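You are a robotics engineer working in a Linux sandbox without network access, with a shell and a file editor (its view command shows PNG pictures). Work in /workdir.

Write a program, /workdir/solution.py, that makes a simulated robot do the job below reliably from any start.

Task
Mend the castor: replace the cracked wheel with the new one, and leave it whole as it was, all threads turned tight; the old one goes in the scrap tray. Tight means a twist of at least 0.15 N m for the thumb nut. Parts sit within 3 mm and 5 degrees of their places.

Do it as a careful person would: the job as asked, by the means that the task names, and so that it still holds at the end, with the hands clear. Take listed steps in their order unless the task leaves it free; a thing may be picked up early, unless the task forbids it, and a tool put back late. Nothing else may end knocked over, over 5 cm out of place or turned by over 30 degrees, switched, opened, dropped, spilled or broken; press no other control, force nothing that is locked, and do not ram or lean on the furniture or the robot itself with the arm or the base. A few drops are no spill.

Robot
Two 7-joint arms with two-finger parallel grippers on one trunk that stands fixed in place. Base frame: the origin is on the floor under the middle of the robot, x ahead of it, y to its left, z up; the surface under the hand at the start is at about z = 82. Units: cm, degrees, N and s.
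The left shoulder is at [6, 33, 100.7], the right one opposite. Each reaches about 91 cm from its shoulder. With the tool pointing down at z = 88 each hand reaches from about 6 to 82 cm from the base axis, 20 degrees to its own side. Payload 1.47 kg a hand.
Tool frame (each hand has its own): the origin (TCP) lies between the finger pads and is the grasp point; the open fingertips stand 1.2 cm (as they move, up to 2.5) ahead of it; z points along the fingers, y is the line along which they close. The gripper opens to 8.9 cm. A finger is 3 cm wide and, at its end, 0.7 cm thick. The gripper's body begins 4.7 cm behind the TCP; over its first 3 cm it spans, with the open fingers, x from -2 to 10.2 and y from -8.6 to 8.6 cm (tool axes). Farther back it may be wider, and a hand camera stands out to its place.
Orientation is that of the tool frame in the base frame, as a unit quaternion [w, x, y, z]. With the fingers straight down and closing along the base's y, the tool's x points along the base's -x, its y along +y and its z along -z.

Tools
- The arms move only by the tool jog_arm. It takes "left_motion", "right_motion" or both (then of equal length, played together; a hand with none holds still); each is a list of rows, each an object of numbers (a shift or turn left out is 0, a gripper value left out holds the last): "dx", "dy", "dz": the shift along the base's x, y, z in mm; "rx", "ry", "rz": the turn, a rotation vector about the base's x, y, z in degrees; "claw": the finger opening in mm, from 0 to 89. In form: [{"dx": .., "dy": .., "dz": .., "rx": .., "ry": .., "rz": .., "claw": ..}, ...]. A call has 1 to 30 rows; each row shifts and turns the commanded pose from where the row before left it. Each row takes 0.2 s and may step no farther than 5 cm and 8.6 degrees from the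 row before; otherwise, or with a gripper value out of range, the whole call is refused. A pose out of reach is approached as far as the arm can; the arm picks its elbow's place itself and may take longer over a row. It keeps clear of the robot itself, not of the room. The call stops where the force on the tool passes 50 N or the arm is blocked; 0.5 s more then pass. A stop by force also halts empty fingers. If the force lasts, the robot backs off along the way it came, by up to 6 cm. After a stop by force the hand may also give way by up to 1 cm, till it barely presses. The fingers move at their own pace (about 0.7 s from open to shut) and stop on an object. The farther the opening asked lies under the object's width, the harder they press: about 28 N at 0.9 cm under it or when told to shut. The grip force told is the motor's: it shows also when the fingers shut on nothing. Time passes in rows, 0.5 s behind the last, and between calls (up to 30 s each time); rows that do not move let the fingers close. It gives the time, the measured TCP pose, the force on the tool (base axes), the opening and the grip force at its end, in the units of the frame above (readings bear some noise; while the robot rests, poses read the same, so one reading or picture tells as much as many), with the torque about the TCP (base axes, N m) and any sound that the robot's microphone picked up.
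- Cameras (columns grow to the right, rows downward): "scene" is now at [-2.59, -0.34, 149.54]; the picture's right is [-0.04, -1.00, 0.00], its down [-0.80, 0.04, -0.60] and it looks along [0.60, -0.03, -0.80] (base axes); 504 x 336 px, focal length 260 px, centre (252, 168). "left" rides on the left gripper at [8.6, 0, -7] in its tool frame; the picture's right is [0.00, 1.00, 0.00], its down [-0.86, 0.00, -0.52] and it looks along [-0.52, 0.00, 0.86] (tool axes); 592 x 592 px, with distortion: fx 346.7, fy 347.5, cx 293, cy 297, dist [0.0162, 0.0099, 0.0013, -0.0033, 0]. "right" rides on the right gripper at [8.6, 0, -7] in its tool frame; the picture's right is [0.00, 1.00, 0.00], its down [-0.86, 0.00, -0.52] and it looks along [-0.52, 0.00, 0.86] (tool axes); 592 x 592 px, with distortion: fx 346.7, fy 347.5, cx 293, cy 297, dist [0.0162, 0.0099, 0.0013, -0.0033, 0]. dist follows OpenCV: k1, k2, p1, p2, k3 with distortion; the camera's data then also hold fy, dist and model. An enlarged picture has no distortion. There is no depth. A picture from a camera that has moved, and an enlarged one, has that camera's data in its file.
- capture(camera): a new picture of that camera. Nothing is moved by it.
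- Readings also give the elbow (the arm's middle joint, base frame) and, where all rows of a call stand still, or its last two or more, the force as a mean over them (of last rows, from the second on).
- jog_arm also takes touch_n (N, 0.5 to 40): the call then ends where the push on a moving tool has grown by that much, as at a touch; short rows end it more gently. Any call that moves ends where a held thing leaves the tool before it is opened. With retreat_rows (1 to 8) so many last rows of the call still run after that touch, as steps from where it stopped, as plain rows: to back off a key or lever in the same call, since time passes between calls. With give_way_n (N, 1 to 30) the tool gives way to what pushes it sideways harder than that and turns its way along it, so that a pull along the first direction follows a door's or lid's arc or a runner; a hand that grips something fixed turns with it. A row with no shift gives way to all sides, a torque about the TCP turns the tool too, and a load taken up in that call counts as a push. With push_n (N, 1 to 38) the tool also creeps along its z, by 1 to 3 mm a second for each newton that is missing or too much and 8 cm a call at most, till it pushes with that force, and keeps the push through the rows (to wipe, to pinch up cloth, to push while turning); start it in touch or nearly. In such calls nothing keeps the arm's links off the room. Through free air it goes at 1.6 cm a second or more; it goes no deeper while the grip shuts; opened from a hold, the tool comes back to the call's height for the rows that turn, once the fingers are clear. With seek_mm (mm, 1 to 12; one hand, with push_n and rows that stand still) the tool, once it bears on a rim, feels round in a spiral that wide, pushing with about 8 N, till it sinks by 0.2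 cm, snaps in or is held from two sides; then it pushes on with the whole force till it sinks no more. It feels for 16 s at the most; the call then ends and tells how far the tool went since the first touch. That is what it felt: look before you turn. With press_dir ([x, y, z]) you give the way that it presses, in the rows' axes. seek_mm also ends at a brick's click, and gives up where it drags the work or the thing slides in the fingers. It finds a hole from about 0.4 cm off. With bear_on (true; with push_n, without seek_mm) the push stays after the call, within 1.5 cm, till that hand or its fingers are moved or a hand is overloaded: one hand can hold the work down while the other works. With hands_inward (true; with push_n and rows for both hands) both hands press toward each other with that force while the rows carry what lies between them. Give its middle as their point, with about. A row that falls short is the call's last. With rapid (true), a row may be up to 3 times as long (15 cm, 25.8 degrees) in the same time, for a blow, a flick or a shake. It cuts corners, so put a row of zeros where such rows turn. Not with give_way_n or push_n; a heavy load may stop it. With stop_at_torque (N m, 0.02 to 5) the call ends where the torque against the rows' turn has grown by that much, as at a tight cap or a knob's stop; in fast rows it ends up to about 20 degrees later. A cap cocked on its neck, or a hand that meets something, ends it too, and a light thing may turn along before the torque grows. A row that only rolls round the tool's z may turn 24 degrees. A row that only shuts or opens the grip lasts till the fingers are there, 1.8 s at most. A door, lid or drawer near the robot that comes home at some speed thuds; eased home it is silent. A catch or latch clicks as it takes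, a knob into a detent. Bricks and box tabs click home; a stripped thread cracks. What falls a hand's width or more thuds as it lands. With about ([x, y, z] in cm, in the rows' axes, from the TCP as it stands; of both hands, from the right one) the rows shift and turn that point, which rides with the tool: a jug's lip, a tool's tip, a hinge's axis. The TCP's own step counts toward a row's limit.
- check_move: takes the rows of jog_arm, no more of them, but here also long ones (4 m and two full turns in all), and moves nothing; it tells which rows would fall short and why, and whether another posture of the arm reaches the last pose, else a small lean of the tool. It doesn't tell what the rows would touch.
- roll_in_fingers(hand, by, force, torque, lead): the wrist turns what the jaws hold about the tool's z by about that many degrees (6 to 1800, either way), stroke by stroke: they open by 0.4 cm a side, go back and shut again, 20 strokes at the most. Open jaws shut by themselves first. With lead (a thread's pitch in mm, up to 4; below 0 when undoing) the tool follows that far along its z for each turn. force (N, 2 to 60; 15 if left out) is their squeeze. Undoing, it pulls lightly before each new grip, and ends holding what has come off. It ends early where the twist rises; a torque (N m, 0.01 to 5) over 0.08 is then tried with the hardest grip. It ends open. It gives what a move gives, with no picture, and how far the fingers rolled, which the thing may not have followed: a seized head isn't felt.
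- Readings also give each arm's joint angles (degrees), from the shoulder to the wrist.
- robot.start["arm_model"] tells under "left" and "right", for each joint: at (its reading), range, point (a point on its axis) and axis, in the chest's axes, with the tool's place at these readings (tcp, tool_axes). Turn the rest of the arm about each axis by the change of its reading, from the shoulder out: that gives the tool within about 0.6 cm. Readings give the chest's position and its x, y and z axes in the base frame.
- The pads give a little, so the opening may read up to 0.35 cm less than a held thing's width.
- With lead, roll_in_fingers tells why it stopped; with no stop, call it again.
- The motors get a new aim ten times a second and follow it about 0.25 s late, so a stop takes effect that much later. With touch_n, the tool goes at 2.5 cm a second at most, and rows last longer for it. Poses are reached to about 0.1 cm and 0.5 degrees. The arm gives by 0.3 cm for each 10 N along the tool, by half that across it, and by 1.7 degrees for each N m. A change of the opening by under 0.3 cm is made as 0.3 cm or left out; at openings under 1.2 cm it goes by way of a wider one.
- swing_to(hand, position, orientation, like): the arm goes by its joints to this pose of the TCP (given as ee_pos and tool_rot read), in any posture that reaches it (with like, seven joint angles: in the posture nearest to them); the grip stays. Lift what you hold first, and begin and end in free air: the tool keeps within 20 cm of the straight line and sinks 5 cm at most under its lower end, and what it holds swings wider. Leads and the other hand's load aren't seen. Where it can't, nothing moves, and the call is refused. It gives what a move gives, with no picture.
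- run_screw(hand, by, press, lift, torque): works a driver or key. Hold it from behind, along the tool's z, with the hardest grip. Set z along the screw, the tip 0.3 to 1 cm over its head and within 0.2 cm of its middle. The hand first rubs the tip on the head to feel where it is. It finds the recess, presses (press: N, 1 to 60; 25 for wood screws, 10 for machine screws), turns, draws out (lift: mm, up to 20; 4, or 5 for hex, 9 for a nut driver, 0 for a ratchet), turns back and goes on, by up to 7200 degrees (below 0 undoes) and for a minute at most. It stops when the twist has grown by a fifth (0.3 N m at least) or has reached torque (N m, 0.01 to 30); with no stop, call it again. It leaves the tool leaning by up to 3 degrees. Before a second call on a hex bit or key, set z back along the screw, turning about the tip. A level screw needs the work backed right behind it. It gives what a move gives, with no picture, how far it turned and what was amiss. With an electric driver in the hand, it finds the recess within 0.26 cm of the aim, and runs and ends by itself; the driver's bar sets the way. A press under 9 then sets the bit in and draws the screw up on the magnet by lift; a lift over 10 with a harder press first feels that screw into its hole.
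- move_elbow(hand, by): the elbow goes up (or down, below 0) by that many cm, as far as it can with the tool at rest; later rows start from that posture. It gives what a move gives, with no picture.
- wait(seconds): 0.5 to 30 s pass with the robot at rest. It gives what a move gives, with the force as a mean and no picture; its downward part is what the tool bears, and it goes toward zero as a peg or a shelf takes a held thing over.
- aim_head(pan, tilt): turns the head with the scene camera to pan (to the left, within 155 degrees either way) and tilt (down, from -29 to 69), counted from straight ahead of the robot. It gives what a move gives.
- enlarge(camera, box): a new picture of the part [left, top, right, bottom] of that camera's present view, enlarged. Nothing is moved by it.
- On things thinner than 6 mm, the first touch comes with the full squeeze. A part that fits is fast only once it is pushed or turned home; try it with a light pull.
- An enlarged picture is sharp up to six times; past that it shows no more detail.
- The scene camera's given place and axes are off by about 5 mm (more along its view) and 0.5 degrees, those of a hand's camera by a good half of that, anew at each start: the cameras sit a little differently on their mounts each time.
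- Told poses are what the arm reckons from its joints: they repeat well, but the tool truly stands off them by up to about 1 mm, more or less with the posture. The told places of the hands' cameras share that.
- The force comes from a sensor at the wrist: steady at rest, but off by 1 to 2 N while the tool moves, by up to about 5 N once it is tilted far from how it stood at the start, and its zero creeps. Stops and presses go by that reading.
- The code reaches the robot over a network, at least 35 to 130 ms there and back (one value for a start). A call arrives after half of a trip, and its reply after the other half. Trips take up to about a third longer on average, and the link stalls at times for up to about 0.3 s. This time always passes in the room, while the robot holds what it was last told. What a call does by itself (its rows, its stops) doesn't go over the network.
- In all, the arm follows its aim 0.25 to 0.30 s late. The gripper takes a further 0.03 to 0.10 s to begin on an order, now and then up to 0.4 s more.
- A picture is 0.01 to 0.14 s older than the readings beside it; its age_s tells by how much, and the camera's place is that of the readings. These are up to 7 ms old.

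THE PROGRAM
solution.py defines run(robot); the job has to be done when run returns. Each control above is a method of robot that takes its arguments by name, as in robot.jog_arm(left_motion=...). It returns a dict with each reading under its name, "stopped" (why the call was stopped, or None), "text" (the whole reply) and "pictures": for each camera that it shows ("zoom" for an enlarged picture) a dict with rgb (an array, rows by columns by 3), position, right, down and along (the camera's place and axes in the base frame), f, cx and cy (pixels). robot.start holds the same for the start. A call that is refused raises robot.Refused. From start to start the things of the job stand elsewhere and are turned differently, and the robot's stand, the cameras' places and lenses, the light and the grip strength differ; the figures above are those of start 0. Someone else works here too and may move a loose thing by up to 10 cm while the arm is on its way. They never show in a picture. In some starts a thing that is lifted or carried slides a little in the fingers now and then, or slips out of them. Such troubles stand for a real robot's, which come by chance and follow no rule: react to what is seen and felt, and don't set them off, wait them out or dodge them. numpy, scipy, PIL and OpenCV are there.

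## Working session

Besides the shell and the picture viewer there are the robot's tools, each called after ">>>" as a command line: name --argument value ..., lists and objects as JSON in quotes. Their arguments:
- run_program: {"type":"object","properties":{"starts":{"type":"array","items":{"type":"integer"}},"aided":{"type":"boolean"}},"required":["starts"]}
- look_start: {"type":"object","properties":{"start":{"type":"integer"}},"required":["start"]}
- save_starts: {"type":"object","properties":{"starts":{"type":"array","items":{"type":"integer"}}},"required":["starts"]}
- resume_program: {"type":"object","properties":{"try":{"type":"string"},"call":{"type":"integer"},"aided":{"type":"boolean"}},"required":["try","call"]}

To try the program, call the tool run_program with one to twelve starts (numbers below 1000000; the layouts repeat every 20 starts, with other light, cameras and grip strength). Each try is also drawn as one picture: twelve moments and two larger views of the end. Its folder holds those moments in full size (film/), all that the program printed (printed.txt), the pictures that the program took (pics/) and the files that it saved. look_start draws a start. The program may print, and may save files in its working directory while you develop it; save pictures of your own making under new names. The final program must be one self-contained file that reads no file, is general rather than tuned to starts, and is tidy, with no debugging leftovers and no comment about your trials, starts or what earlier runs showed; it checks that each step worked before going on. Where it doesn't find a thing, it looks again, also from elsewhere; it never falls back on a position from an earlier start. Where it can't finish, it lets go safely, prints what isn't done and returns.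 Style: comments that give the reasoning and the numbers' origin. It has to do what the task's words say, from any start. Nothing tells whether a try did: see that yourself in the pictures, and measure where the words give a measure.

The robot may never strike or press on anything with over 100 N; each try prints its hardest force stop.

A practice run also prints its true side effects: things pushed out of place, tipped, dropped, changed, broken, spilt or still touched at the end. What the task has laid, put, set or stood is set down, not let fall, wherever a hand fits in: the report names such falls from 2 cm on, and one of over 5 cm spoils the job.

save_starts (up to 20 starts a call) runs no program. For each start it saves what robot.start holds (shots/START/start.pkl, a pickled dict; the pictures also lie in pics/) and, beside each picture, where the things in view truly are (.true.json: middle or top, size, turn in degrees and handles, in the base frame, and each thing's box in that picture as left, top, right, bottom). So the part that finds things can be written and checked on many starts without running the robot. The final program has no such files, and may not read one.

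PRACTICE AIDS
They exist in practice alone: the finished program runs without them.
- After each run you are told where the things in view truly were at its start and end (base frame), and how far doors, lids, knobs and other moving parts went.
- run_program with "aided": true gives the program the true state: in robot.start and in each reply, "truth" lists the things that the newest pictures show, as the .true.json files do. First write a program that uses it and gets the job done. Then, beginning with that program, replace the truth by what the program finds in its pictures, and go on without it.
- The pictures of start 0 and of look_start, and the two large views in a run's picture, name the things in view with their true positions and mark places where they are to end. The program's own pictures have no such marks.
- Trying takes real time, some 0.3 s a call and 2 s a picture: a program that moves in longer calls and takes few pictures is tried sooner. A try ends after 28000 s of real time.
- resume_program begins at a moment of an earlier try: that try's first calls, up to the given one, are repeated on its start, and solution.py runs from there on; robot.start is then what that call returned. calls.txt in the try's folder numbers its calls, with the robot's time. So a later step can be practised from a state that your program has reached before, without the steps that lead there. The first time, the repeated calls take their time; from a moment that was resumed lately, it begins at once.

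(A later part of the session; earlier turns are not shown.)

```bash
cd /workdir && cat src/c_vision.py
```

```text
# ---------------------------------------------------------------------------
# Vision: a thing is where its outline lies on edges and its spots show its colours.
# ---------------------------------------------------------------------------

BENCH_RGB = np.float32([80, 110, 150])      # every picture is balanced to show the bench like this
FOUND = 0.5                                 # right poses score 0.6 and more, wrong ones under 0.4

# How far a fit may shift (cm) and turn (degrees) a thing along and about x, y and z.
LEVEL = np.array([1, 1, 1e-3, 1e-3, 1e-3, 10])
ANY_HEIGHT = np.array([1, 1, 1, 1e-3, 1e-3, 10])
FREE = np.array([1, 1, 1, 20, 20, 20])
ON_STUD = np.array([0.01, 0.01, 1, 1, 1, 3])
IN_HAND = np.array([1, 0.1, 1, 2, 20, 2])


def sample(image, pixels):
    pixels = np.asarray(pixels, np.float32)
    return cv2.remap(image, pixels, None, cv2.INTER_LINEAR)


def camera_pose(picture, bench_z):
    pose = shift(*picture["position"]) @ shift(z=-bench_z)
    axes = np.c_[picture["right"], picture["down"], picture["along"]]
    pose[:3, :3] = Rotation.from_matrix(axes).as_matrix()
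    return pose


def colour_masks(rgb):
    """Which pixels show which colour. Ratios to the bench cancel brightness and colour cast."""
    rgb = cv2.GaussianBlur(rgb.astype(np.float32), (0, 0), 1.2) + 2
    red, green, blue = rgb.transpose(2, 0, 1)
    bluish = (blue > 1.4 * red) & (green > 1.1 * red) & (blue > 60)
    if bluish.mean() > 0.02:
        rgb = rgb * BENCH_RGB / np.median(rgb[bluish], axis=0)
    red, green, blue = np.log(rgb).transpose(2, 0, 1)
    blueness, greenness = blue - red, green - (red + blue) / 2
    brightness = np.log(rgb.mean(axis=2) / BENCH_RGB.mean())
    grey = (abs(blueness) < 0.33) & (abs(greenness) < 0.12)
    return {"bench": (blueness > 0.38) & (blueness < 0.9) & (abs(greenness) < 0.12),
            "orange": (blueness < -0.4) & (greenness > -0.12) & (red - green > 0.2),
            "red": (red - green > 0.4) & (greenness < -0.12),
            "grey": grey,
            "dark": grey & (brightness < 0.2),
            "light": grey & (brightness > 0.05)}


class View:
    """A picture without distortion, the camera's pose, and the pixels that the hand leaves free."""

    def __init__(self, picture, pose):
        self.pose = pose
        self.focal, self.centre = picture["f"], np.float32([picture["cx"], picture["cy"]]) - 0.5
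        self.lab = cv2.cvtColor(picture["rgb"].astype(np.float32) / 255, cv2.COLOR_RGB2Lab)
        self.colours = {name: np.float32(mask) for name, mask in colour_masks(picture["rgb"]).items()}
        self.free = np.zeros(self.lab.shape[:2], np.float32)
        self.free[3:-3, 3:-3] = 1
        self.edges = self.edge_map(1.2)

    def edge_map(self, blur):
        """Per pixel, the squared colour step as a vector at twice its angle (so without a sign)."""
        lab = cv2.GaussianBlur(self.lab, (0, 0), blur) * (2.5 * blur / 8)
        dx, dy = cv2.Sobel(lab, -1, 1, 0), cv2.Sobel(lab, -1, 0, 1)
        return np.dstack([(dx * dx - dy * dy).sum(axis=2), (2 * dx * dy).sum(axis=2)])

    def project(self, points):
        """Pixels of points that are given in the camera's frame."""
        return points[..., :2] * (self.focal / np.maximum(points[..., 2:], 1)) + self.centre

    def pixels(self, points):
        return self.project(apply(inv(self.pose), points))

    def scale(self, point):
        """Pixels to the cm at that point."""
        return self.focal / norm(point - origin(self.pose))

    def paint(self, image, points, value, margin):
        """Fill the picture of a convex solid, and a margin (cm) round it."""
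        polygon = cv2.convexHull(np.int32(self.pixels(points).round()))
        cv2.fillConvexPoly(image, polygon, value)
        cv2.polylines(image, [polygon], True, value, 1 + int(2 * margin * self.scale(points.mean(axis=0))))

    def outline(self, pieces, to_camera, spacing):
        """Points on the pieces' outlines and lines, and their normals in the picture.
        Cameras look from above, so later (higher) pieces hide earlier ones."""
        face = [1, 1, np.sign(inv(to_camera)[2, 3])]
        points, normals = np.zeros((0, 3)), np.zeros((0, 2))
        for piece in pieces:
            flat = self.project(apply(to_camera, piece.hull))
            shown = beyond(flat, self.project(apply(to_camera, points))) > 2
            points, normals = points[shown], normals[shown]
            if not piece.certain:
                continue
            for loop in [piece.hull[hull_corners(flat)]] + [line * face for line in piece.lines]:
                loop = np.vstack([loop, loop[:1]])
                length = np.r_[0, np.cumsum(norm(np.diff(loop, axis=0), axis=1))]
                at = np.linspace(0, length[-1], max(8, int(length[-1] / spacing)), endpoint=False)
                new = np.column_stack([np.interp(at, length, column) for column in loop.T])
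                flat = self.project(apply(to_camera, new))
                along = np.roll(flat, -1, axis=0) - np.roll(flat, 1, axis=0)
                points = np.vstack([points, new])
                normals = np.vstack([normals, unit(along[:, ::-1] * [1, -1])])
        return points, normals

    def match(self, pieces, to_camera, reach):
        """For each outline point, the best edge within the reach (cm) across the outline:
        points, normals, how far off the edge is (pixels), how clear it is, and whether it is in view."""
        points, normals = self.outline(pieces, to_camera, 0.15)
        flat = self.project(apply(to_camera, points))
        reach = max(2, int(round(reach * self.focal / norm(origin(to_camera)))))
        steps = np.arange(-reach - 1, reach + 2)
        edges = sample(self.edges, flat[:, None] + normals[:, None] * steps[:, None])
        strength = np.sqrt(np.maximum(0, (edges * doubled(normals)[:, None]).sum(axis=2)))
        before, here, after = strength[:, :-2], strength[:, 1:-1], strength[:, 2:]
        peaks = here * ((here >= before) & (here > after))
        best = np.arange(len(flat)), (np.sqrt(peaks) * np.exp(-0.5 * (steps[1:-1] / reach) ** 2)).argmax(axis=1)
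        between = (after - before)[best] / np.maximum(2 * (2 * here - before - after)[best], 1e-6)
        in_view = sample(self.free, flat[None])[0]
        clear = np.clip((peaks[best] - 1.5) / 4, 0, 1)     # grain makes steps of 1 to 2 in Lab
        return points, normals, steps[1:-1][best[1]] + between.clip(-0.5, 0.5), clear * in_view, in_view

    def spots(self, pieces, pose):
        """Per colour, the unhidden spots that face both the ceiling's light and this camera."""
        between = unit(unit(origin(self.pose) - origin(pose)) + [0, 0, 0.5]) @ pose[:3, :3]
        for index, piece in enumerate(pieces):
            for colour, spots in piece.spots.items():
                points = spots[spots[:, 3:] @ between > 0.55, :3]
                for cover in pieces[index + 1:]:
                    flat = self.pixels(apply(pose, cover.hull))
                    points = points[beyond(flat, self.pixels(apply(pose, points))) > 0]
                if len(points):
                    yield colour, points

    def spread(self, points, turned, places):
        """The pixels of a turned thing's points, for each of many places."""
        to_camera = inv(self.pose)
        offsets = np.float32(points @ (to_camera @ turned)[:3, :3].T)
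        return self.project(np.float32(apply(to_camera, places))[:, None] + offsets)


def doubled(normals):
    return np.c_[normals[:, 0] ** 2 - normals[:, 1] ** 2, 2 * normals[:, 0] * normals[:, 1]]


def colour_score(pieces, views, turned, places):
    """For each place, the share of the spots in view that show their colour."""
    right, seen, count = np.zeros(len(places)), 0, 1
    for view in views:
        for colour, spots in view.spots(pieces, placed(turned, places.mean(axis=0))):
            pixels = view.spread(spots, turned, places)
            free = sample(view.free, pixels)
            right += (sample(view.colours[colour], pixels) * free).sum(axis=1)
            seen, count = seen + free.sum(axis=1), count + len(spots)
    return right / np.maximum(seen, 0.3 * count)


def score(thing, views, pose):
    """How well the pictures bear a pose out, from 0 to 1."""
    on_edge = seen = count = 0
    for view in views:
        _, _, off, clear, in_view = view.match(thing.pieces, inv(view.pose) @ pose, 0.12)
        on_edge += (clear * (abs(off) < max(1.5, 0.08 * view.scale(origin(pose))))).sum()
        seen, count = seen + in_view.sum(), count + len(off)
    colour = colour_score(thing.pieces, views, pose, origin(pose)[None])[0]
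    return on_edge / max(seen, 0.3 * count) * min(1.0, colour / 0.8)


def adjust(pieces, views, to_camera, leeway, reaches, first=None):
    """The values for which the outlines, at to_camera(values, view), lie best on the edges.
    Robust least squares, with edges sought within ever shorter reaches; `first` may give
    each view a pose of its own for the first search."""
    values = np.zeros(len(leeway))
    for reach in reaches:
        matches, clear = [], []
        for view, pose in zip(views, first or [to_camera(values, view) for view in views]):
            points, normals, off, weight, _ = view.match(pieces, pose, reach)
            edges = view.project(apply(pose, points)) + normals * off[:, None]
            matches.append((view, points, normals * pose[2, 3] / view.focal, edges))
            clear.append(weight)

        def misses(trial):
            return np.concatenate([((view.project(apply(to_camera(trial, view), points)) - edges) * normals).sum(axis=1)
                                   for view, points, normals, edges in matches])

        # Neighbouring points err alike: a view counts as 25 measurements good to 0.03 cm.
        clear = np.concatenate(clear)
        clear = clear * 25 * len(views) / max(25, clear.sum()) / 0.03 ** 2
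        miss = misses(values)
        slopes = np.column_stack([(misses(values + 1e-3 * one) - miss) / 1e-3 for one in np.eye(len(values))])
        left = 0 * miss if first else miss
        for _ in range(4):
            weights = clear / (1 + (3 * left / reach) ** 2)
            step = np.linalg.solve(slopes.T @ (slopes * weights[:, None]) + np.diag(leeway ** -2.0),
                                   -slopes.T @ (weights * miss) - values / leeway ** 2)
            left = miss + slopes @ step
        values, first = values + step, None
    return values


def refine(thing, views, pose, leeway, axes, reaches):
    """The best pose nearby; the leeway is meant along and about the given axes."""
    axes = placed(axes, origin(pose))
    rest = inv(axes) @ pose
    values = adjust(thing.pieces, views, lambda trial, view: inv(view.pose) @ axes @ nudge(trial) @ rest,
                    leeway, reaches)
    return axes @ nudge(values) @ rest


def edge_fitter(thing, views, blur, point):
    """A quick measure of how well the turned thing's outline runs along edges, for many places."""
    maps = [view.edge_map(max(1.0, blur * view.scale(point))) for view in views]
    maps = [edges * (view.free / (norm(edges, axis=2) + 30))[..., None] for view, edges in zip(views, maps)]

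    def fit(turned, places):
        total = 0
        for view, edges in zip(views, maps):
            to_camera = inv(view.pose) @ placed(turned, places.mean(axis=0))
            points, normals = view.outline(thing.pieces, to_camera, min(0.8, thing.radius / 7))
            total += (sample(edges, view.spread(points, turned, places)) * doubled(normals)).mean(axis=(1, 2))
        return total
    return fit


def find(thing, views, turns, places, leeway, axes=np.eye(4), blur=0.15):
    """Try every turn at every place, refine the likeliest, and return the best pose, or None."""
    if not len(places):
        return None
    middle = places.mean(axis=0)
    rough_fit, sharp_fit = (edge_fitter(thing, views, size, middle) for size in (blur, 0.06))

    # The outline depends on the line of sight, so it is made anew for each square of 9 cm.
    squares = np.round((places[:, :2] - middle[:2]) / 9) @ [1, 1000]
    guesses = []
    for here, turned in itertools.product([places[squares == square] for square in np.unique(squares)], turns):
        here = here[here[:, 2] + thing.lowest(placed(turned, 0)) > -0.4]
        colour = colour_score(thing.pieces, views, turned, here) if len(here) else np.zeros(0)
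        here, colour = here[colour > 0.5], colour[colour > 0.5]
        if len(here):
            fit = rough_fit(turned, here) * colour
            guesses.append((fit.max(), placed(turned, here[fit.argmax()])))

    # Parallel edges make false fits some mm beside the true one, hence a second, sharp search.
    nearby = grid(*[span(0.9 * (room >= 1), 0.15) for room in leeway[:3]]) @ axes[:3, :3].T
    tried, best, best_score = [], None, FOUND
    for _, guess in sorted(guesses, key=lambda guess: -guess[0]):
        if len(tried) == 8 or best_score > 0.9:
            break
        if not any(apart(guess, other) < 1 and norm(guess[:3, :3] - other[:3, :3]) < 0.6 for other in tried):
            tried.append(guess)
            first = refine(thing, views, guess, leeway, axes, (0.4, 0.3, 0.2))
            second = shift(*nearby[sharp_fit(first, origin(first) + nearby).argmax()]) @ first
            for pose in (first, second)[:1 + (norm(first - second) > 0)]:
                pose = refine(thing, views, pose, leeway, axes, (0.15, 0.12, 0.08))
                rating = score(thing, views, pose)
                if rating > best_score:
                    best, best_score = pose, rating
    return best


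def coloured_places(thing, views, places):
    """Those places round which the pictures show enough of the thing's main colour."""
    colour = next(iter(thing.pieces[0].spots))
    shares, seen = 0, 0
    for view in views:
        size = max(3, int(1.4 * thing.radius * view.scale(places.mean(axis=0))))
        share = cv2.blur(view.colours[colour] * view.free, (size, size))
        free = cv2.blur(view.free, (size, size), borderType=cv2.BORDER_CONSTANT)
        pixels = view.pixels(places).round().astype(int)
        inside = ((pixels >= 0) & (pixels < free.shape[::-1])).all(axis=1)
        columns, rows = (pixels * inside[:, None]).T
        shares, seen = shares + share[rows, columns] * inside, seen + free[rows, columns] * inside
    return places[shares > 0.2 * np.maximum(seen, 0.3)]


def find_shifted(thing, views, pose, reach, leeway=LEVEL):
    """Find a thing that may have been slid and turned, within the reach, from this pose."""
    step = 0.2 + 0.05 * thing.radius
    places = coloured_places(thing, views, origin(pose) + grid(span(reach, step), span(reach, step), [0]))
    return find(thing, views, [spin @ pose for spin in thing.level_turns(10)], places, leeway, blur=step / 2)


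def find_fallen(part, views, pose, reach):
    """Find a part that may lie anyhow, on or against anything, within the reach of this pose."""
    step = 0.25 + 0.05 * part.radius
    places = grid(pose[0, 3] + span(reach, step), pose[1, 3] + span(reach, step),
                  np.arange(part.height / 2, STUD_TOP + 1.5, step))
    return find(part, views, part.all_turns(), coloured_places(part, views, places), FREE, blur=step / 2)
```

```bash
cd /workdir && cat src/d_hand.py src/e_bench.py
```

```text
# ---------------------------------------------------------------------------
# A hand. Its pose is that of the TCP, with z up when the fingers point down;
# they close along y, and the camera is on the side of -x.
# ---------------------------------------------------------------------------

BENCH_Z = 82.0      # roughly, in the base frame; each hand feels for the exact height
TRAVEL_Z = 15.0     # with the TCP this high, the fingertips clear a pen pot (10 cm)
REACH = 68.0        # a hand that points down gets to 71 cm from its shoulder, measured level
WIDE_OPEN = 8.9

# Step per row (cm) and the push that ends the move (N). A stop comes 0.3 s late and the arm
# gives 0.3 cm for 10 N, so these three press with about 30, 15 and 8 N at the most.
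BRISK = dict(step=0.5, touch_n=6)
CAREFUL = dict(step=0.25, touch_n=4)
GENTLE = dict(step=0.1, touch_n=3)


class Mishap(Exception):
    """A step went wrong in a way that a new attempt may put right."""


class Stuck(Exception):
    """The job cannot be finished."""


def finger_length(width):
    """How far the fingertips stand ahead of the TCP; felt on the bench at these openings."""
    return np.interp(width, [0, 1.5, 2.8, 3.6, 5.0, 5.6, 6.4, 7.5, 8.9],
                     [2.44, 2.56, 2.53, 2.47, 2.29, 2.2, 2.02, 1.74, 1.23])


def finger_solids(width):
    """Points on each finger and on its link, from (height over the tip, thickness) pairs."""
    return [np.vstack([grid(span(1.5, 0.75), side * (width / 2 + np.linspace(0, thickness, 3)),
                            [height - finger_length(width)]) for height, thickness in profile])
            for profile in (((0, 0.7), (2, 1.15), (4.1, 1.15)), ((4.1, 1.4), (6.2, 4.2)))
            for side in (1, -1)]


class Hand:
    def __init__(self, robot, side):
        self.robot, self.side, self.reply = robot, side, robot.start
        self.sign = 1 if side == "left" else -1
        self.shoulder = shift(6, 33 * self.sign)
        self.middle_heading = 138 * self.sign       # here the last joint is in the middle of its range
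        self.bench_z = BENCH_Z
        self.lens = robot.start["pictures"][side]
        self.camera = inv(self.pose) @ camera_pose(self.lens, BENCH_Z)
        self.camera_error, self.calibrated = np.eye(4), False
        self.part = self.held = None                # what it holds, and that part's pose in the hand
        self.empty_width = 0.0                      # the opening that it would close to without it

    def reading(self, name):
        return np.array(self.reply[f"{self.side}_{name}"])

    @property
    def pose(self):
        pose = shift(*self.reading("ee_pos")) @ shift(z=-self.bench_z)
        pose[:3, :3] = Rotation.from_quat(np.roll(self.reading("tool_rot"), -1)).as_matrix()
        return pose @ turn(y=180)

    @property
    def width(self):
        return float(self.reading("grip_width"))

    def nearest_heading(self, wanted):
        """The last joint turns 175 degrees either way; the arm's posture takes up to 20 of them."""
        return self.middle_heading + np.clip(wrap(wanted - self.middle_heading), -155, 155)

    def reaches(self, pose):
        return apart(pose, self.shoulder) < REACH and abs(wrap(self.nearest_heading(heading(pose)) - heading(pose))) < 1

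    def upright(self, point, wanted):
        return placed(turn(z=self.nearest_heading(wanted)), point)

    def path(self, poses, step):
        """The way through the poses in steps that fit a row, turning the way that the wrist can."""
        def numbers(pose, about):
            return np.r_[origin(pose), wrap(heading(pose), about), turn_vector(inv(levelled(pose)) @ pose)[:2]]

        way = [numbers(self.pose, self.middle_heading + self.sign * self.reading("joint angles")[6])]
        for pose in poses:
            goal = numbers(pose, way[-1][3])
            if abs(goal[3] - way[-1][3]) > 10:
                goal = numbers(pose, self.middle_heading)
            change = goal - way[-1]
            count = int(np.ceil(max(norm(change[:3]) / step, norm(change[3:]) / 7.5, 1)))
            way.extend(np.linspace(way[-1], goal, count + 1)[1:])
        return [shift(*at[:3]) @ turn(z=at[3]) @ turn(*at[4:]) for at in way]

    def jog(self, rows, **options):
        self.reply = self.robot.jog_arm(**{f"{self.side}_motion": rows}, **options)
        if self.part:
            self.part.pose = self.pose @ self.held
            if self.width < self.empty_width + 0.4 or self.reading("grip_force") < 3:
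                part, self.part = self.part, None
                part.astray = True
                raise Mishap(f"the {part.name} is not between the fingers")
        return self.reply["stopped"]

    def move(self, *poses, step=3.0, **options):
        """Go through the poses; returns why the hand stopped, or None."""
        way = self.path(poses, step)
        rows = [dict(zip(("dx", "dy", "dz", "rx", "ry", "rz"),
                         np.r_[10 * (origin(to) - origin(at)), turn_vector(to @ inv(at))].tolist()))
                for at, to in zip(way, way[1:])]
        for first in range(0, len(rows), 30):
            if self.jog(rows[first:first + 30], **options):
                break
        return self.reply["stopped"]

    def go(self, *poses, **options):
        """Go through the poses, where nothing should be in the way."""
        stopped = self.move(*poses, **options)
        miss = inv(poses[-1]) @ self.pose
        if norm(origin(miss)) > 0.3 or norm(turn_vector(miss)) > 3:
            raise Mishap(f"the {self.side} hand fell short ({stopped or 'out of reach'})")

    def rise(self):
        if self.pose[2, 3] < TRAVEL_Z - 0.5:
            self.move(self.pose @ shift(z=(TRAVEL_Z - self.pose[2, 3]) / self.pose[2, 2]), step=1.5)

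    def travel(self, pose):
        """Back out along the fingers, pass over everything, and come in along the fingers."""
        above = pose @ shift(z=max(0.0, TRAVEL_Z - pose[2, 3]) / pose[2, 2])
        self.rise()
        self.go(above)
        self.go(pose, **BRISK)

    def hover(self, point, wanted):
        """Go to a lookout, or as near to it as the arm gets."""
        self.rise()
        self.move(self.upright(point, wanted))
        self.open(WIDE_OPEN)

    def park(self):
        """Off to the side: out of the scene camera's view and of the other arm's way."""
        self.rise()
        self.move(shift(26, 41 * self.sign, 30))

    def open(self, width):
        self.part = None
        width = min(width, WIDE_OPEN)
        if abs(width - self.width) > 0.2:
            self.jog([{"claw": 10 * width}])

    def grip(self, part, width):
        """Squeeze fully (0.9 cm under the width does), but no further, so that a loss shows."""
        self.part, self.held, self.empty_width = part, inv(self.pose) @ part.pose, width - 1.4
        self.held[1, 3] = 0
        self.jog([{"claw": 10 * self.empty_width}])

    def roll(self, by, torque):
        """Turn the nut between the fingers; returns why that ended."""
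        self.reply = self.robot.roll_in_fingers(hand=self.side, by=float(by), torque=torque,
                                                lead=float(np.copysign(10 * PITCH, by)))
        return self.reply["stopped"] or ""

    def look(self, point, radius):
        """An enlarged view of what lies within the radius of a point."""
        x, y, z = apply(inv(self.pose @ self.camera @ self.camera_error), point)
        size, scale = len(self.lens["rgb"]), self.lens["f"] / max(z, 1)
        half = np.clip(1.1 * radius * scale, 60, size / 2)
        middle = np.clip([self.lens["cx"] + x * scale, self.lens["cy"] + y * scale], half, size - half)
        box = np.r_[middle - half, middle + half].round().astype(int).tolist()
        picture = self.robot.enlarge(camera=self.side, box=box)["pictures"]["zoom"]
        view = View(picture, camera_pose(picture, self.bench_z) @ self.camera_error)
        for solid in finger_solids(self.width):
            view.paint(view.free, apply(self.pose, solid), 0, 0.05 if self.calibrated else 0.7)
        return view

    def measure_held(self, view):
        """See how the part sits: between the pads it can slide, and swing about their line."""
        places = apply(self.pose, origin(self.held) + grid(span(1.2, 0.2), [0], span(1.2, 0.2)))
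        turns = [self.pose @ turn(y=swing) @ self.held for swing in span(36, 12)]
        pose = find(self.part, [view], turns, places, IN_HAND, self.pose, blur=0.1)
        if pose is None:
            raise Mishap(f"cannot see how the {self.part.name} sits in the fingers")
        self.part.pose, self.held = pose, inv(self.pose) @ pose
        view.paint(view.free, apply(pose, self.part.pieces[0].hull), 0, 0.15)

    def feel_bench(self, spot):
        """Touch the bench lightly with the fingertips, to learn its height."""
        self.open(2.8)
        self.travel(self.upright(spot + [0, 0, finger_length(self.width) + 2.5], 0))
        if not self.move(shift(z=-6) @ self.pose, **GENTLE):
            raise Mishap("the bench is not where it should be")
        self.bench_z += self.pose[2, 3] - finger_length(self.width)
        self.rise()

    def calibrate(self, castor):
        """The camera sits some mm off its told place. Seen from three sides and two heights,
        the castor is in one place only if that error is allowed for."""
        views, seen_as = [], []
        for angle, height in ((0, 23), (90, TRAVEL_Z), (180, 23), (180, TRAVEL_Z), (0, TRAVEL_Z)):
            self.hover(origin(castor.pose) + [0, 0, height], self.sign * angle)
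            views.append(self.look(apply(castor.pose, np.array([1, 0, 3])), 9 if views else 18))
            pose = find_shifted(castor, views[-1:], castor.pose, 3 if seen_as else 12, ANY_HEIGHT)
            if pose is None:
                raise Mishap("the castor is not where it was")
            castor.pose = shift(z=-pose[2, 3]) @ levelled(pose)
            seen_as.append(inv(views[-1].pose) @ pose)

        def castor_at(values):
            return castor.pose @ shift(*values[6:8]) @ turn(z=values[8])

        values = adjust(castor.pieces, views, lambda trial, view: inv(view.pose @ nudge(trial)) @ castor_at(trial),
                        np.array([0.5, 0.5, 0.5, 0.5, 0.5, 0.5, 2, 2, 5]), (0.2, 0.2, 0.12, 0.08, 0.08), seen_as)
        for view in views:
            view.pose = view.pose @ nudge(values)
        if min(score(castor, [view], castor_at(values)) for view in views) < FOUND:
            raise Mishap("the views of the castor do not agree")
        self.camera_error, self.calibrated, castor.pose = nudge(values), True, castor_at(values)


# ---------------------------------------------------------------------------
# The bench: where there is room, and how a part can be taken where it lies.
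# ---------------------------------------------------------------------------

CELL = 0.2
CORNER = np.array([10, -60])
CELLS = CORNER + CELL * np.dstack(np.meshgrid(range(400), range(600)))     # 80 by 120 cm
HAND_BODY = grid(np.linspace(-10.2, 2, 6), span(4, 2), [4.7])              # its underside, with the camera


def disc(radius):
    size = 2 * int(round(radius / CELL)) + 1
    return cv2.getStructuringElement(cv2.MORPH_ELLIPSE, (size, size))


def read_plan(plan, points):
    return sample(plan, (points[None, :, :2] - CORNER) / CELL)[0]


class Bench:
    """A plan of the bench. Whatever the scene camera shows that is neither bare bench nor a
    thing of the job counts as clutter; so does the floor beyond the edge."""

    def __init__(self, views, things):
        self.eye = origin(views[0].pose)
        bare = 0
        for view in views:
            known = view.colours["bench"].copy()
            for thing in things:
                view.paint(known, apply(thing.pose, np.vstack([piece.hull for piece in thing.pieces])), 1, 1.2)
            bare = np.maximum(bare, sample(known, view.pixels(np.dstack([CELLS, 0 * CELLS[..., 0]]))))
        self.bare = cv2.morphologyEx(np.float32(bare > 0.5), cv2.MORPH_CLOSE, disc(0.5))    # scratches

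    def unseen(self, points):
        """Which points may lie in clutter: those over it that the scene camera did not see past."""
        rays = points - self.eye
        behind = self.eye - rays * self.eye[2] / rays[:, 2:]
        return np.maximum(read_plan(self.bare, points), read_plan(self.bare, behind)) < 0.5

    def free_spot(self, heights, near, radius, shunned):
        """A spot near a point, with room for that radius and, if it can be had, 2 cm more."""
        room = CELL * cv2.distanceTransform(np.uint8((self.bare > 0) & (heights == 0)), cv2.DIST_L2, 5)
        for spot in shunned:
            room = np.minimum(room, norm(CELLS - spot[:2], axis=2))
        cost = norm(CELLS - near[:2], axis=2) + 3 * np.maximum(0, radius + 2 - room) + 30 * np.maximum(0, radius - room)
        return np.r_[CELLS.reshape(-1, 2)[cost.argmin()], 0]


def height_plan(things):
    """How high the things reach over each cell."""
    heights = np.zeros(CELLS.shape[:2], np.float32)
    solids = [apply(thing.pose, solid) for thing in things for solid in thing.solids()]
    for solid in sorted(solids, key=lambda solid: solid[:, 2].max()):
        polygon = cv2.convexHull(np.int32(((solid[:, :2] - CORNER) / CELL).round()))
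        cv2.fillConvexPoly(heights, polygon, solid[:, 2].max())
    return heights


Grip = collections.namedtuple("Grip", "cost pose width opening plain")


def possible_grips(part, heights, bench):
    """Ways to take the part by its rim. A plain one is square, centred and deep, so that the part
    can go on the stud from it; the others are for a part that leans or lies in a tight place."""
    heights = cv2.dilate(heights, disc(0.2))
    for angle in range(0, 360, 90 if part.period else 10):
        across = (part.pose @ turn(z=angle))[:3, 1]
        width = np.ptp(apply(part.pose, part.pieces[0].hull) @ across)
        ahead = unit(np.cross(across, [0, 0, 1]))
        square = shift(*origin(part.pose))
        square[:3, :3] = np.c_[ahead, across, np.cross(ahead, across)]
        for pitch, aside, shallow, narrow in itertools.product((0, 20, 45), (0, -1, 1), (0, 1), (0, 1)):
            depth = 0.1 if shallow else 0.36 * part.height      # of the fingertips under the part's middle
            pose = square @ turn(y=pitch) @ shift(aside, 0, finger_length(width) - depth)
            # Put down at over 60 degrees, the nut would stay on its side.
            if abs(across[2]) > 0.6 or tilt(inv(pose) @ part.pose) > 50:
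                continue
            opening = width + (0.7 if narrow else 1.7)
            points = apply(pose, np.vstack(finger_solids(width) + finger_solids(opening) + [HAND_BODY]))
            overlap = max(0.0, (read_plan(heights, points) - points[:, 2]).max())
            oddness = pitch / 45 + abs(aside) + shallow + round(abs(width - part.width)) + 4 * abs(across[2])
            cost = 10 * overlap + 6 * bench.unseen(points).mean() + oddness + 0.4 * narrow
            yield Grip(cost, pose, width, opening, oddness < 0.4 and tilt(part.pose) < 6)
```

```bash
cd /workdir && cat src/f_job.py
```

```text
# ---------------------------------------------------------------------------
# The job.
# ---------------------------------------------------------------------------

ATTEMPTS = 10       # per step
SEATED = 0.2        # the task allows 0.3 cm
TIGHT = 0.24        # N m: well over the 0.15 asked for, and under the 0.35 at which the pads slip


class Repair:
    def __init__(self, robot):
        self.robot = robot
        self.hands = [Hand(robot, "right"), Hand(robot, "left")]
        self.hand = self.hands[0]       # the one at work; the other is parked
        self.old, self.new = make_wheel("cracked wheel", "grey"), make_wheel("new wheel", "orange")
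        self.plate, self.nut, self.tray = make_plate(), make_nut(), Tray()
        self.castor = Castor([self.old, self.plate, self.nut])
        self.bench = None
        self.failed_grips, self.failed_spots = [], []

    # Knowing where things are

    def survey(self):
        """Find the castor, the tray and the new wheel with the scene camera, to a cm or two."""
        for hand in self.hands:
            hand.park()
        things, views = (self.castor, self.tray, self.new), []
        for head_tilt, pan in itertools.product((55, 45, 65), (0, 35, -35)):
            self.robot.aim_head(pan=pan, tilt=head_tilt)
            picture = self.robot.enlarge(camera="scene", box=[126, 84, 378, 252])["pictures"]["zoom"]
            views.append(View(picture, camera_pose(picture, BENCH_Z)))
            for thing in things:
                if thing.pose is None:
                    thing.pose = find_shifted(thing, views[-1:], shift(50, 0, -thing.lowest(np.eye(4))), 50)
            missing = [thing.name for thing in things if thing.pose is None]
            if not missing and len(views) >= 3:
                self.bench = Bench(views, things)
                self.hand = min(self.hands, key=lambda hand: max(apart(hand.shoulder, thing.pose) for thing in things))
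                return
        raise Stuck("cannot find the " + " or the ".join(missing))

    def heights(self, without=None):
        loose = [part for part in (self.old, self.new, self.plate, self.nut)
                 if part not in self.castor.parts and part is not without]
        return height_plan([self.castor, self.tray] + loose)

    def free_spot(self, part=None):
        """Before the castor both hands can get at a part. The open fingers take 2 cm round it."""
        return self.bench.free_spot(self.heights(part), origin(self.castor.pose) - [6, 0, 0],
                                    (part.radius if part else 1) + 2, self.failed_spots)

    def use(self, hand):
        if hand is not self.hand:
            self.hand.park()
            self.hand = hand
        if not hand.calibrated:
            hand.feel_bench(self.free_spot())
            hand.calibrate(self.castor)
        return hand

    def hover(self, pose, height=TRAVEL_Z, angle=None):
        """Bring an open hand over the pose, by default facing as the castor does."""
        hand = self.use(min(self.hands, key=lambda hand: max(REACH, apart(hand.shoulder, pose)) + 0.1 * (hand is not self.hand)))
        wanted = heading(self.castor.pose) if angle is None else hand.sign * angle
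        hand.hover(np.r_[pose[:2, 3], height], wanted)

    def glance(self, thing):
        """Look closely where the thing was. If it is gone from there, look as far as someone may
        have moved it (10 cm), and closely again. Returns the view that shows it, or None."""
        for reach in (1.2, 12, 1.2, 12, 1.2):
            view = self.hand.look(thing.middle(), thing.radius + reach)
            pose = find_shifted(thing, [view], thing.pose, reach)
            if pose is not None:
                thing.pose = pose
                if reach < 12:
                    return view
            elif reach == 12:
                break
        return None

    def follow(self, thing):
        """Bring the castor's or the tray's pose up to date, from higher up if need be."""
        for height in (TRAVEL_Z, 25):
            self.hover(thing.pose, height)
            if self.glance(thing):
                return
        thing.pose = None
        self.survey()
        raise Mishap(f"the {thing.name} is not where it was")

    def on_stud(self, part):
        bore = part.pose @ shift(-part.seat[0, 3])
        return apart(bore, self.castor.pose) < 0.5 and tilt(bore) < 8 and part.lowest(part.pose) < STUD_TOP

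    def gap(self, part):
        """How far a part on the stud is over its seat."""
        return part.pose[2, 3] - part.seat[2, 3]

    def see(self, part):
        """Update the part's pose from where the hand is; tells whether the part was seen."""
        if not self.on_stud(part):
            return self.glance(part) is not None
        view = self.glance(self.castor)
        seat = self.castor.pose @ part.seat
        places = origin(seat) + grid([0], [0], np.arange(0, STUD_TOP - part.lowest(seat) + 0.1, 0.1))
        pose = view and find(part, [view], [seat], places, ON_STUD, blur=0.05)
        if pose is not None:
            part.pose = pose
        return pose is not None

    def locate(self, part):
        if not part.astray:
            self.hover(part.pose)
            if self.see(part):
                return
        self.follow(self.castor)
        last = part.pose
        around = [shift(*at) for at in grid(last[0, 3] + span(40, 20), last[1, 3] + span(60, 20), [0])]
        for centre in [last] + sorted(around, key=lambda centre: apart(centre, last)):
            if centre[0, 3] > 18 and min(apart(hand.shoulder, centre) for hand in self.hands) < REACH:
                pose = self.look_round(part, centre, 14, 20, (0, 120, 240))
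                pose = pose if pose is None else self.look_round(part, pose, 1.5, TRAVEL_Z, (240, 120, 0))
                if pose is not None:
                    pose = pose @ turn(x=180 * (pose[2, 2] < 0))
                    part.pose, part.astray = levelled(pose) if tilt(pose) < 3 else pose, False
                    return
        raise Stuck(f"cannot find the {part.name}")

    def look_round(self, part, centre, reach, height, angles):
        """One view leaves height and lean in doubt, so look from three sides."""
        views = []
        for angle in angles:
            self.hover(centre, height, angle)
            views.append(self.hand.look(origin(centre), part.radius + reach))
        return find_fallen(part, views, centre, reach)

    # Taking, carrying and putting down

    def approach(self, part, goal):
        """Put the open fingers round the part, with the hand and grip that best get it to the goal."""
        def arrives(hand, grip):
            there = goal @ inv(part.pose) @ grip.pose if part.period else hand.upright(origin(goal), 0)
            return hand.reaches(there)

        def cost(choice):
            hand, grip = choice
            failures = sum(norm(grip.pose - pose) < 0.8 for pose in self.failed_grips)
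            return (grip.cost + abs(wrap(heading(grip.pose) - heading(self.castor.pose))) / 120
                    + (hand is not self.hand) + 3 * (not arrives(hand, grip)) + failures
                    + 10 * (on_stud and not grip.plain))

        on_stud = self.on_stud(part)
        choices = [(hand, grip) for grip in possible_grips(part, self.heights(part), self.bench)
                   for hand in self.hands if hand.reaches(grip.pose)]
        if not choices:
            raise Stuck(f"the {part.name} is out of reach")
        hand, grip = min(choices, key=cost)
        planned_for = part.pose
        self.failed_grips.append(grip.pose)
        self.use(hand).open(grip.opening)
        hand.travel(grip.pose @ shift(z=4))
        part.astray = not self.see(part)
        change = part.pose @ inv(planned_for)
        if part.astray or apart(part.pose, planned_for) > 0.6 or norm(turn_vector(change)) > 10:
            raise Mishap(f"the {part.name} has moved")
        part.astray = True
        hand.go(change @ grip.pose @ shift(z=3), change @ grip.pose, **CAREFUL)
        part.astray = False
        return grip._replace(plain=grip.plain and arrives(hand, grip))

    def pick(self, part, goal):
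        """Take the part; tells whether it is held so that it can go straight to the goal."""
        on_stud = self.on_stud(part)
        grip = self.unscrew() if part is self.nut and on_stud else self.approach(part, goal)
        self.hand.grip(part, grip.width)
        if on_stud:
            # The housing is not fixed: a part that jams must not lift it.
            self.hand.go(shift(z=STUD_TOP + 0.7 - part.lowest(part.pose)) @ self.hand.pose, **BRISK)
        self.failed_grips.clear()
        return grip.plain

    def carry(self, goal):
        """Take the held part to over the goal (a pose of the hand), passing low over what lies between."""
        hand, part = self.hand, self.hand.part
        heights = cv2.dilate(self.heights(part), disc(2.0))
        hull = part.pieces[0].hull[::4]
        load = np.vstack([apply(hand.held, np.vstack([hull, hull / 2]))] + finger_solids(hand.width))
        way = []
        for pose in hand.path([goal], 1.5):
            points = apply(pose, load)
            lift = (read_plan(heights, points) - points[:, 2]).max() + 1.2
            if self.bench.unseen(points + [0, 0, lift]).mean() > 0.03:
                lift = max(lift, TRAVEL_Z - pose[2, 3])
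            way.append(shift(z=lift) @ pose)
        hand.go(*way, step=2.0)

    def hand_pose_for(self, spot):
        """The upright pose of the hand in which the held part rests on that spot."""
        hand = self.hand
        pose = hand.upright(0, heading(self.castor.pose) - (heading(hand.held) if hand.part.period else 0))
        held = pose @ hand.held
        return placed(pose, spot - np.r_[held[:2, 3], hand.part.lowest(held)])

    def set_down(self, spot):
        """From over the spot, lower the part until it bears, and only then let go."""
        hand, part = self.hand, self.hand.part
        pose = self.hand_pose_for(spot)
        hand.go(shift(z=1.2) @ pose, **CAREFUL)
        if not hand.move(shift(z=-1) @ pose, **GENTLE):
            raise Mishap(f"nothing bears the {part.name}")
        hand.open(hand.width + 1.6)
        part.astray = abs(part.lowest(part.pose) - spot[2]) > 0.5
        part.pose = placed(levelled(part.pose), np.r_[part.pose[:2, 3], spot[2] + part.height / 2])

    def lay_aside(self):
        spot = self.free_spot(self.hand.part)
        self.failed_spots.append(spot)
        self.carry(self.hand_pose_for(spot))
        self.set_down(spot)
        self.failed_spots.clear()

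    def slide_on(self, part):
        """Line the held part up with the stud, both seen in one picture, and lower it as far as it goes."""
        hand, castor = self.hand, self.castor
        bottom = part.lowest(part.seat)
        rest = THREAD_RUN if part is self.nut else 0.0
        clear = STUD_TOP + 0.8 - bottom

        def hand_at(gap):
            seat = shift(z=gap) @ castor.pose @ part.seat
            if not part.period:
                seat = hand.upright(origin(seat), heading(castor.pose)) @ turn(z=heading(hand.held))
            return seat @ inv(hand.held)

        self.carry(hand_at(clear))
        for _ in range(4):
            view = hand.look(castor.middle() + [0, 0, 2], castor.radius)
            hand.measure_held(view)
            pose = find_shifted(castor, [view], castor.pose, 1.2)
            if pose is None:
                raise Mishap("the castor is not where it was")
            castor.pose = pose
            if tilt(hand.held) > 8:
                raise Mishap(f"the {part.name} sits askew in the fingers")
            hand.go(hand_at(clear), step=0.5)
            hand.move(hand_at(clear - 0.1), hand_at(rest - 0.3), **GENTLE)
            if self.gap(part) > rest + 0.15:
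                hand.jog([{}] * 5, push_n=8, seek_mm=3)
            if self.gap(part) < rest + 0.15:
                hand.open(hand.width + 1.6)
                return
            hand.go(shift(z=clear - self.gap(part)) @ hand.pose, **BRISK)
        raise Mishap(f"the {part.name} does not go on")

    # The thread

    def unscrew(self):
        """Undo the nut, seeing each time that it has risen; ends with the fingers round the free nut."""
        nut = self.nut
        while True:
            grip = self.approach(nut, self.castor.pose)
            held, before = inv(self.hand.pose) @ nut.pose, self.gap(nut)
            turns = np.clip((THREAD_RUN - before) / PITCH + 1, 1, 3)
            if "come off" in self.hand.roll(-360 * turns, 0.6):
                nut.pose = self.hand.pose @ held
                return grip
            undone = before + PITCH * abs(self.hand.reply["fingers rolled"]) / 360
            self.locate(nut)
            # The wrist does not always feel the thread let go: the nut then just stays at its top.
            if not self.on_stud(nut) or self.gap(nut) > THREAD_RUN - PITCH and undone > THREAD_RUN + PITCH / 2:
                return self.approach(nut, self.castor.pose)
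            if self.gap(nut) < before + PITCH / 2:
                raise Mishap("the thumb nut has not risen")

    def screw_down(self):
        """Run the nut down until the twist is there, seeing each time that it has sunk."""
        while True:
            self.approach(self.nut, self.castor.pose)
            before = self.gap(self.nut)
            tight = "torque asked for" in self.hand.roll(1080, TIGHT)
            self.locate(self.nut)
            if tight and self.seated(self.nut):
                return
            if not self.on_stud(self.nut) or self.gap(self.nut) > before - PITCH / 2:
                raise Mishap("the thumb nut does not run down")
            self.failed_grips.clear()

    # The steps. Each looks first, and tells whether it saw its work done; if not, it does it.

    def seated(self, part):
        miss = inv(self.castor.pose @ part.seat) @ part.pose
        return norm(origin(miss)) < SEATED and (norm(turn_vector(miss)) if part.period else tilt(miss)) < 4

    def uncover(self, part):
        """From now on the topmost part is a thing of its own."""
        if part in self.castor.parts:
            self.use(self.hand)
            self.castor.mount(self.castor.parts[:-1], perhaps=part)
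            part.pose = self.castor.pose @ part.seat

    def take_off(self, part):
        self.uncover(part)
        self.locate(part)
        if apart(part.pose, self.castor.pose) > 5 + part.radius and part.lowest(part.pose) < 0.3 and tilt(part.pose) < 3:
            return True
        self.pick(part, part.pose)
        self.lay_aside()
        return False

    def scrap(self, part):
        self.uncover(part)
        self.follow(self.tray)
        self.locate(part)
        if self.tray.contains(part):
            return True
        self.pick(part, self.tray.pose)
        if apart(self.hand.shoulder, self.tray.pose) > REACH:
            self.lay_aside()
            return False
        for _ in range(3):
            spot = origin(self.tray.pose) + [0, 0, TRAY_FLOOR]
            self.carry(self.hand_pose_for(spot))
            self.hand.measure_held(self.hand.look(origin(part.pose), part.radius + 1.5))
            if self.glance(self.tray) and apart(self.tray.pose, shift(*spot)) < 0.5:
                self.set_down(spot)
                return False
        raise Mishap("the scrap tray is not where it was")

    def fit(self, part):
        self.castor.mount(self.castor.parts, perhaps=part)
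        self.locate(part)
        if self.seated(part):
            self.castor.mount(self.castor.parts + [part])
            return True
        self.put_on(part)
        return False

    def put_on(self, part):
        if self.pick(part, self.castor.pose @ part.seat):
            self.slide_on(part)
        else:
            self.lay_aside()

    def fasten(self, nut):
        self.castor.mount(self.castor.parts, perhaps=nut)
        self.locate(nut)
        if self.on_stud(nut) and len(self.failed_grips) < 2:
            self.screw_down()
            return True
        self.put_on(nut)
        return False

    def let_go(self):
        """Leave the hand empty and clear, without letting anything fall or dragging the castor."""
        hand = self.hand
        for _ in range(3):
            if hand.part and not self.on_stud(hand.part):
                with contextlib.suppress(Mishap):
                    self.lay_aside()
        if hand.part:
            with contextlib.suppress(Mishap):
                hand.move(shift(z=-hand.pose[2, 3]) @ hand.pose, **GENTLE)
            hand.open(hand.width + 1.6)
        hand.rise()

    def see_through(self, step, part):
        for _ in range(ATTEMPTS):
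            try:
                if step(part):
                    return
            except Mishap as mishap:
                print(f"Trying again: {mishap}.")
                self.let_go()
        raise Stuck("too many attempts went wrong")


def run(robot):
    repair = Repair(robot)
    to_do = [("take the thumb nut off", repair.take_off, repair.nut),
             ("take the cover plate off", repair.take_off, repair.plate),
             ("put the cracked wheel in the scrap tray", repair.scrap, repair.old),
             ("fit the new wheel", repair.fit, repair.new),
             ("put the cover plate back", repair.fit, repair.plate),
             ("screw the thumb nut on tight", repair.fasten, repair.nut)]
    try:
        repair.survey()
        while to_do:
            repair.see_through(*to_do[0][1:])
            print(f"Done: {to_do.pop(0)[0]}.")
    except (Stuck, robot.Refused) as reason:
        print(f"Stopped: {reason}. Not done: {'; '.join(step[0] for step in to_do)}.")
        repair.let_go()
    repair.hand.park()
```

```bash
cd /workdir && cat devwrap.py build.sh log.sh ed.py x_common.py && cat devlib.py | head -80
```

```text
# ======================= dev logging (not part of the final program) =======================
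import time as _time, pickle as _pickle, traceback as _tb
_S = dict(truth=None, n=0, t=0, pics=0, robot=None, job=None)
def _ps(p): return None if p is None else f'{np.round(origin(p),2).tolist()} h{heading(p):.1f} t{tilt(p):.1f}'
_NAMES = {'castor':'castor housing','cover plate':'black cover plate','new wheel':'wheel'}
def _true(name):
    t=_S['truth']
    if t is None: return None
    if isinstance(t,dict): t=t['things']
    for x in t:
        if x['name']==_NAMES.get(name,name): return x
class _Spy:
    def __init__(s,r): s._r=r; s.start=dict(r.start); s.Refused=r.Refused; s.start['pictures']={c:(r.start.get('pictures') or {}).get(c) or r.capture(camera=c)['pictures'][c] for c in ('left','right')}
    def __getattr__(s,name):
        f=getattr(s._r,name)
        def call(**k):
            if _S['pics']>150: raise RuntimeError('DEV CAP')
            r=f(**k); _S['n']+=1
            if 'time' in r: _S['t']=r['time']
            if name=='enlarge': _S['truth']=r.get('truth'); _S['pics']+=1
            h=k.get('hand') or ('left' if 'left_motion' in k else 'right' if 'right_motion' in k else None)
            if h:
                o={a:b for a,b in k.items() if not a.endswith('motion') and a!='hand'}
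                q=r[h+'_tool_rot']; P=np.eye(4); P[:3,:3]=Rotation.from_quat(np.roll(q,-1)).as_matrix(); P=P@turn(y=180)
                print(f"  #{_S['n']} t{r['time']:.0f} {name[:4]} {h[0]} n{len(k.get(h+'_motion',[]))} {o or ''} {r[h+'_ee_pos']} h{heading(P):.1f} t{tilt(P):.1f} j7 {r[h+'_joint angles'][6]} w{r[h+'_grip_width']} g{r[h+'_grip_force']} F{r[h+'_ft_force']}",(r['stopped'] or '')[:110], r.get('sound') or r.get('sounds') or '')
                if name.startswith('roll') or 'seek_mm' in k: print('      ',{a:b for a,b in r.items() if not a.startswith(('left','right','chest','head','text','truth','pictures','time'))})
            return r
        return call
_View_init=View.__init__
def _vi(s,picture,pose): _View_init(s,picture,pose); s.rgb=picture['rgb']; s.n=_S['n']; s.i=_S['pics']-1; s.pic={k:picture[k] for k in ('f','cx','cy')}; s.truth=_S['truth']
View.__init__=_vi
_find=find
_LOG=[]
def find(thing,views,turns,places,leeway,*a,**k):
    t0=_time.process_time(); p=_find(thing,views,turns,places,leeway,*a,**k)
    x=_true(thing.name); e=''
    if x is not None:
        c=np.array(x['centre'])-[0,0,82]
        if p is None: e=f"TRUE {c.round(2).tolist()} tilt {x.get('tilt')}"
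        else:
            m=apply(p,np.array([1.,0,3.4])) if thing.name=='castor' else apply(p,np.array([0,0,1.25])) if thing.name=='scrap tray' else origin(p)
            e=f"ERR {(m-c).round(2).tolist()} dyaw {wrap(heading(p)-x['yaw']-90) if thing.period else 0:.1f} truetilt {x.get('tilt')}"
    kind={id(LEVEL):'level',id(FREE):'free',id(ON_STUD):'stud',id(IN_HAND):'hand'}.get(id(leeway))
    print(f"  find {thing.name} [{kind}] v{[v.n for v in views]} n{len(places)}: {_ps(p)} s{0 if p is None else score(thing,views,p):.2f} {_time.process_time()-t0:.1f}s {e}")
    _LOG.append(dict(name=thing.name,kind=kind,parts=[q.name for q in getattr(thing,'parts',[])],perhaps=None if thing.pieces[-1].certain else thing.pieces[-1].hull,pose=p,prior=thing.pose,true=x,turns=turns if len(turns)<40 else None,places=places if len(places)<400 else None,a=a,k=k,
        views=[dict(n=v.n,i=v.i,pose=v.pose,pic=v.pic,free=cv2.imencode('.png',np.uint8(v.free))[1]) for v in views]))
    return p
_cal=Hand.calibrate
def _c(s,castor):
    _cal(s,castor); x=_true('castor')
    print('  CAL',s.side,'bench',round(s.bench_z,3),origin(s.camera_error).round(2),turn_vector(s.camera_error).round(2),_ps(castor.pose),x and (x['centre'],x['yaw']))
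Hand.calibrate=_c
_B=Bench.__init__
def _b(s,views,things):
    _B(s,views,things); cv2.imwrite('plan.png',np.uint8(np.dstack([s.bare*200,height_plan(things)*35,s.bare*0])).transpose(1,0,2)[::-1,::-1])
Bench.__init__=_b
def _trace(cls,name):
    f=getattr(cls,name)
    def g(s,*a,**k):
        if cls is Repair: _S['job']=s
        print(f"> {name} {[x.name for x in a if hasattr(x,'name')]}"); r=f(s,*a,**k)
        if name=='approach': print('  GRIP',round(r.cost,2),_ps(r.pose),round(r.opening,1),r.plain)
        if name=='measure_held': print('  HELD',origin(s.held).round(2),turn_vector(s.held@turn(z=-heading(s.held))).round(1),round(heading(s.held),1))
        if name=='grip': print('  held',origin(s.held).round(2))
        return r
    setattr(cls,name,g)
for _n in 'survey locate approach pick carry set_down slide_on unscrew screw_down let_go look_round'.split(): _trace(Repair,_n)
for _n in 'measure_held grip'.split(): _trace(Hand,_n)
_run=run
def run(robot):
    t0=_time.process_time()
    with open('log.txt','w') as f, contextlib.redirect_stdout(f):
        try: _run(_Spy(robot))
        except Exception: print('CRASH',_tb.format_exc())
    text=open('log.txt').read()
    print(' | '.join(l[:70] for l in text.splitlines() if l.startswith(('Trying','Stopped'))), 'DONE',text.count('Done:'), text[text.find('CRASH'):][-600:] if 'CRASH' in text else '')
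    _pickle.dump(_LOG,open('finds.pkl','wb'))
    print('END robot time',_S['t'],'calls',_S['n'],'pics',_S['pics'],'cpu',round(_time.process_time()-t0))
#!/bin/bash
# build.sh            -> final program;  build.sh dev [extra.py] -> with logging
cd /workdir
cat src/_doc.txt src/*.py > solution.py
if [ "$1" = dev ]; then cat devwrap.py $2 >> solution.py; fi
python3 -m py_compile solution.py && wc -l solution.py
#!/bin/bash
# log.sh RUN [from-regex] : condensed log
f=$(ls -d /workdir/runs/$(printf %03d $1)_*)/log.txt
awk "/${2:-.}/,0" $f | cut -c1-${W:-175}
def sub(f,a,b):
    import glob
    f=glob.glob(f'/workdir/src/{f}_*.py')[0] if len(f)==1 else f
    s=open(f).read(); assert s.count(a)==1,(f,a,s.count(a)); open(f,'w').write(s.replace(a,b))
def between(f,a,b,new):
    import glob
    f=glob.glob(f'/workdir/src/{f}_*.py')[0] if len(f)==1 else f
    s=open(f).read(); assert s.count(a)==1,(f,a,s.count(a)); i=s.index(a); j=s.index(b,i+1) if b else len(s); open(f,'w').write(s[:i]+new+s[j:])
def _quick(robot, mounted, cal=None):
    """Job state for a resumed experiment on start 0."""
    job=Repair(robot); h=job.hand; h.bench_z=81.98; h.calibrated=True
    h.camera_error=nudge(cal or [0.36,0.14,0.42,0.1,-0.2,0.03])
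    job.castor.pose=shift(48,2); job.tray.pose=shift(48,20); job.new.pose=shift(52.7,-17.7,1.1)
    job.castor.mount(job.castor.parts[:mounted])
    job.bench=Bench.__new__(Bench); job.bench.eye=np.array([-2,0,67.]); job.bench.bare=np.float32((CELLS[...,0]>30)&(CELLS[...,0]<58)&(CELLS[...,1]<28))
    return job
import pickle,json,time,glob,sys
from PIL import Image
for f in sorted(glob.glob('src/*.py')): exec(compile(open(f).read(),f,'exec'))
def told(pic,bench=82):
    T=np.eye(4); T[:3,:3]=Rotation.from_matrix(np.c_[pic['right'],pic['down'],pic['along']]).as_matrix(); T[:3,3]=pic['position']; T[2,3]-=bench; return T
def mkview(pic,pose):
    v=View(pic,pose); v.rgb=pic['rgb']; return v
def draw(v,items):
    im=(v.rgb*(0.6+0.4*v.free[...,None])).astype('u1')
    for th,pose in items:
        if pose is None: continue
        T=inv(v.pose)@pose; P=v.outline(th.pieces,T,0.15)[0]
        for q in v.project(apply(T,P)): cv2.circle(im,tuple((q*16).round().astype(int)),10,(0,255,0),-1,cv2.LINE_AA,4)
    return im
def sheet(ims,cols,size=None,out='pics/a.png'):
    ims=[Image.fromarray(i) for i in ims]
    if size: ims=[i.resize((size,int(size*i.height/i.width)),Image.LANCZOS) for i in ims]
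    w=max(i.width for i in ims);h=max(i.height for i in ims)
    M=Image.new('RGB',(w*cols,h*((len(ims)+cols-1)//cols)))
    for k,i in enumerate(ims): M.paste(i,(w*(k%cols),h*(k//cols)))
    M.save(out)
def ps(p): return None if p is None else f'{np.round(origin(p),2)} h{heading(p):.1f} t{tilt(p):.1f}'
import os
def things():
    old,new,plate,nut=make_wheel('cracked wheel','grey'),make_wheel('new wheel','orange'),make_plate(),make_nut()
    return {t.name:t for t in (old,new,plate,nut,Tray(),Castor([old,plate,nut]))}
def rundir(r): return glob.glob(f'runs/{int(r):03d}_*')[0]
def load(r):
    d=rundir(r); L=pickle.load(open(d+'/finds.pkl','rb'))
    files=sorted(glob.glob(d+'/pics/*zoom.png'),key=lambda f:int(os.path.basename(f).split('_')[0]))
    ns=sorted({v['n'] for e in L for v in e['views']})
    for e in L:
        for v in e['views']: v['file']=files[v['i']] if 'i' in v else files[ns.index(v['n'])]
    return L
def entry(e):
    T=things(); th=T[e['name']]
    if e['name']=='castor': th.mount([T[n] for n in e['parts']])
    if e.get('perhaps') is not None: th.pieces.append(Piece(e['perhaps'],certain=False))
    th.pose=e['prior']; vs=[]
    for v in e['views']:
        w=mkview(dict(v['pic'],rgb=np.array(Image.open(v['file']).convert('RGB'))),v['pose']); w.free=np.float32(cv2.imdecode(v['free'],0)); vs.append(w)
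    return th,vs
def drawfit(v,th,pose):
    im=(v.rgb*(0.6+0.4*v.free[...,None])).astype('u1')
    if pose is None: return im
    T=inv(v.pose)@pose; P,N,off,clear,inview=v.match(th.pieces,T,0.12)
    for q,n,o,c,i in zip(v.project(apply(T,P)),N,off,clear,inview):
        ok=abs(o)<max(1.5,0.08*v.scale(origin(pose)))
        col=(90,90,255) if i<.5 else (255,255,0) if c<.5 else (0,255,0) if ok else (255,0,0)
        cv2.circle(im,tuple((q*16).round().astype(int)),20,col,-1,cv2.LINE_AA,4)
    return im
```

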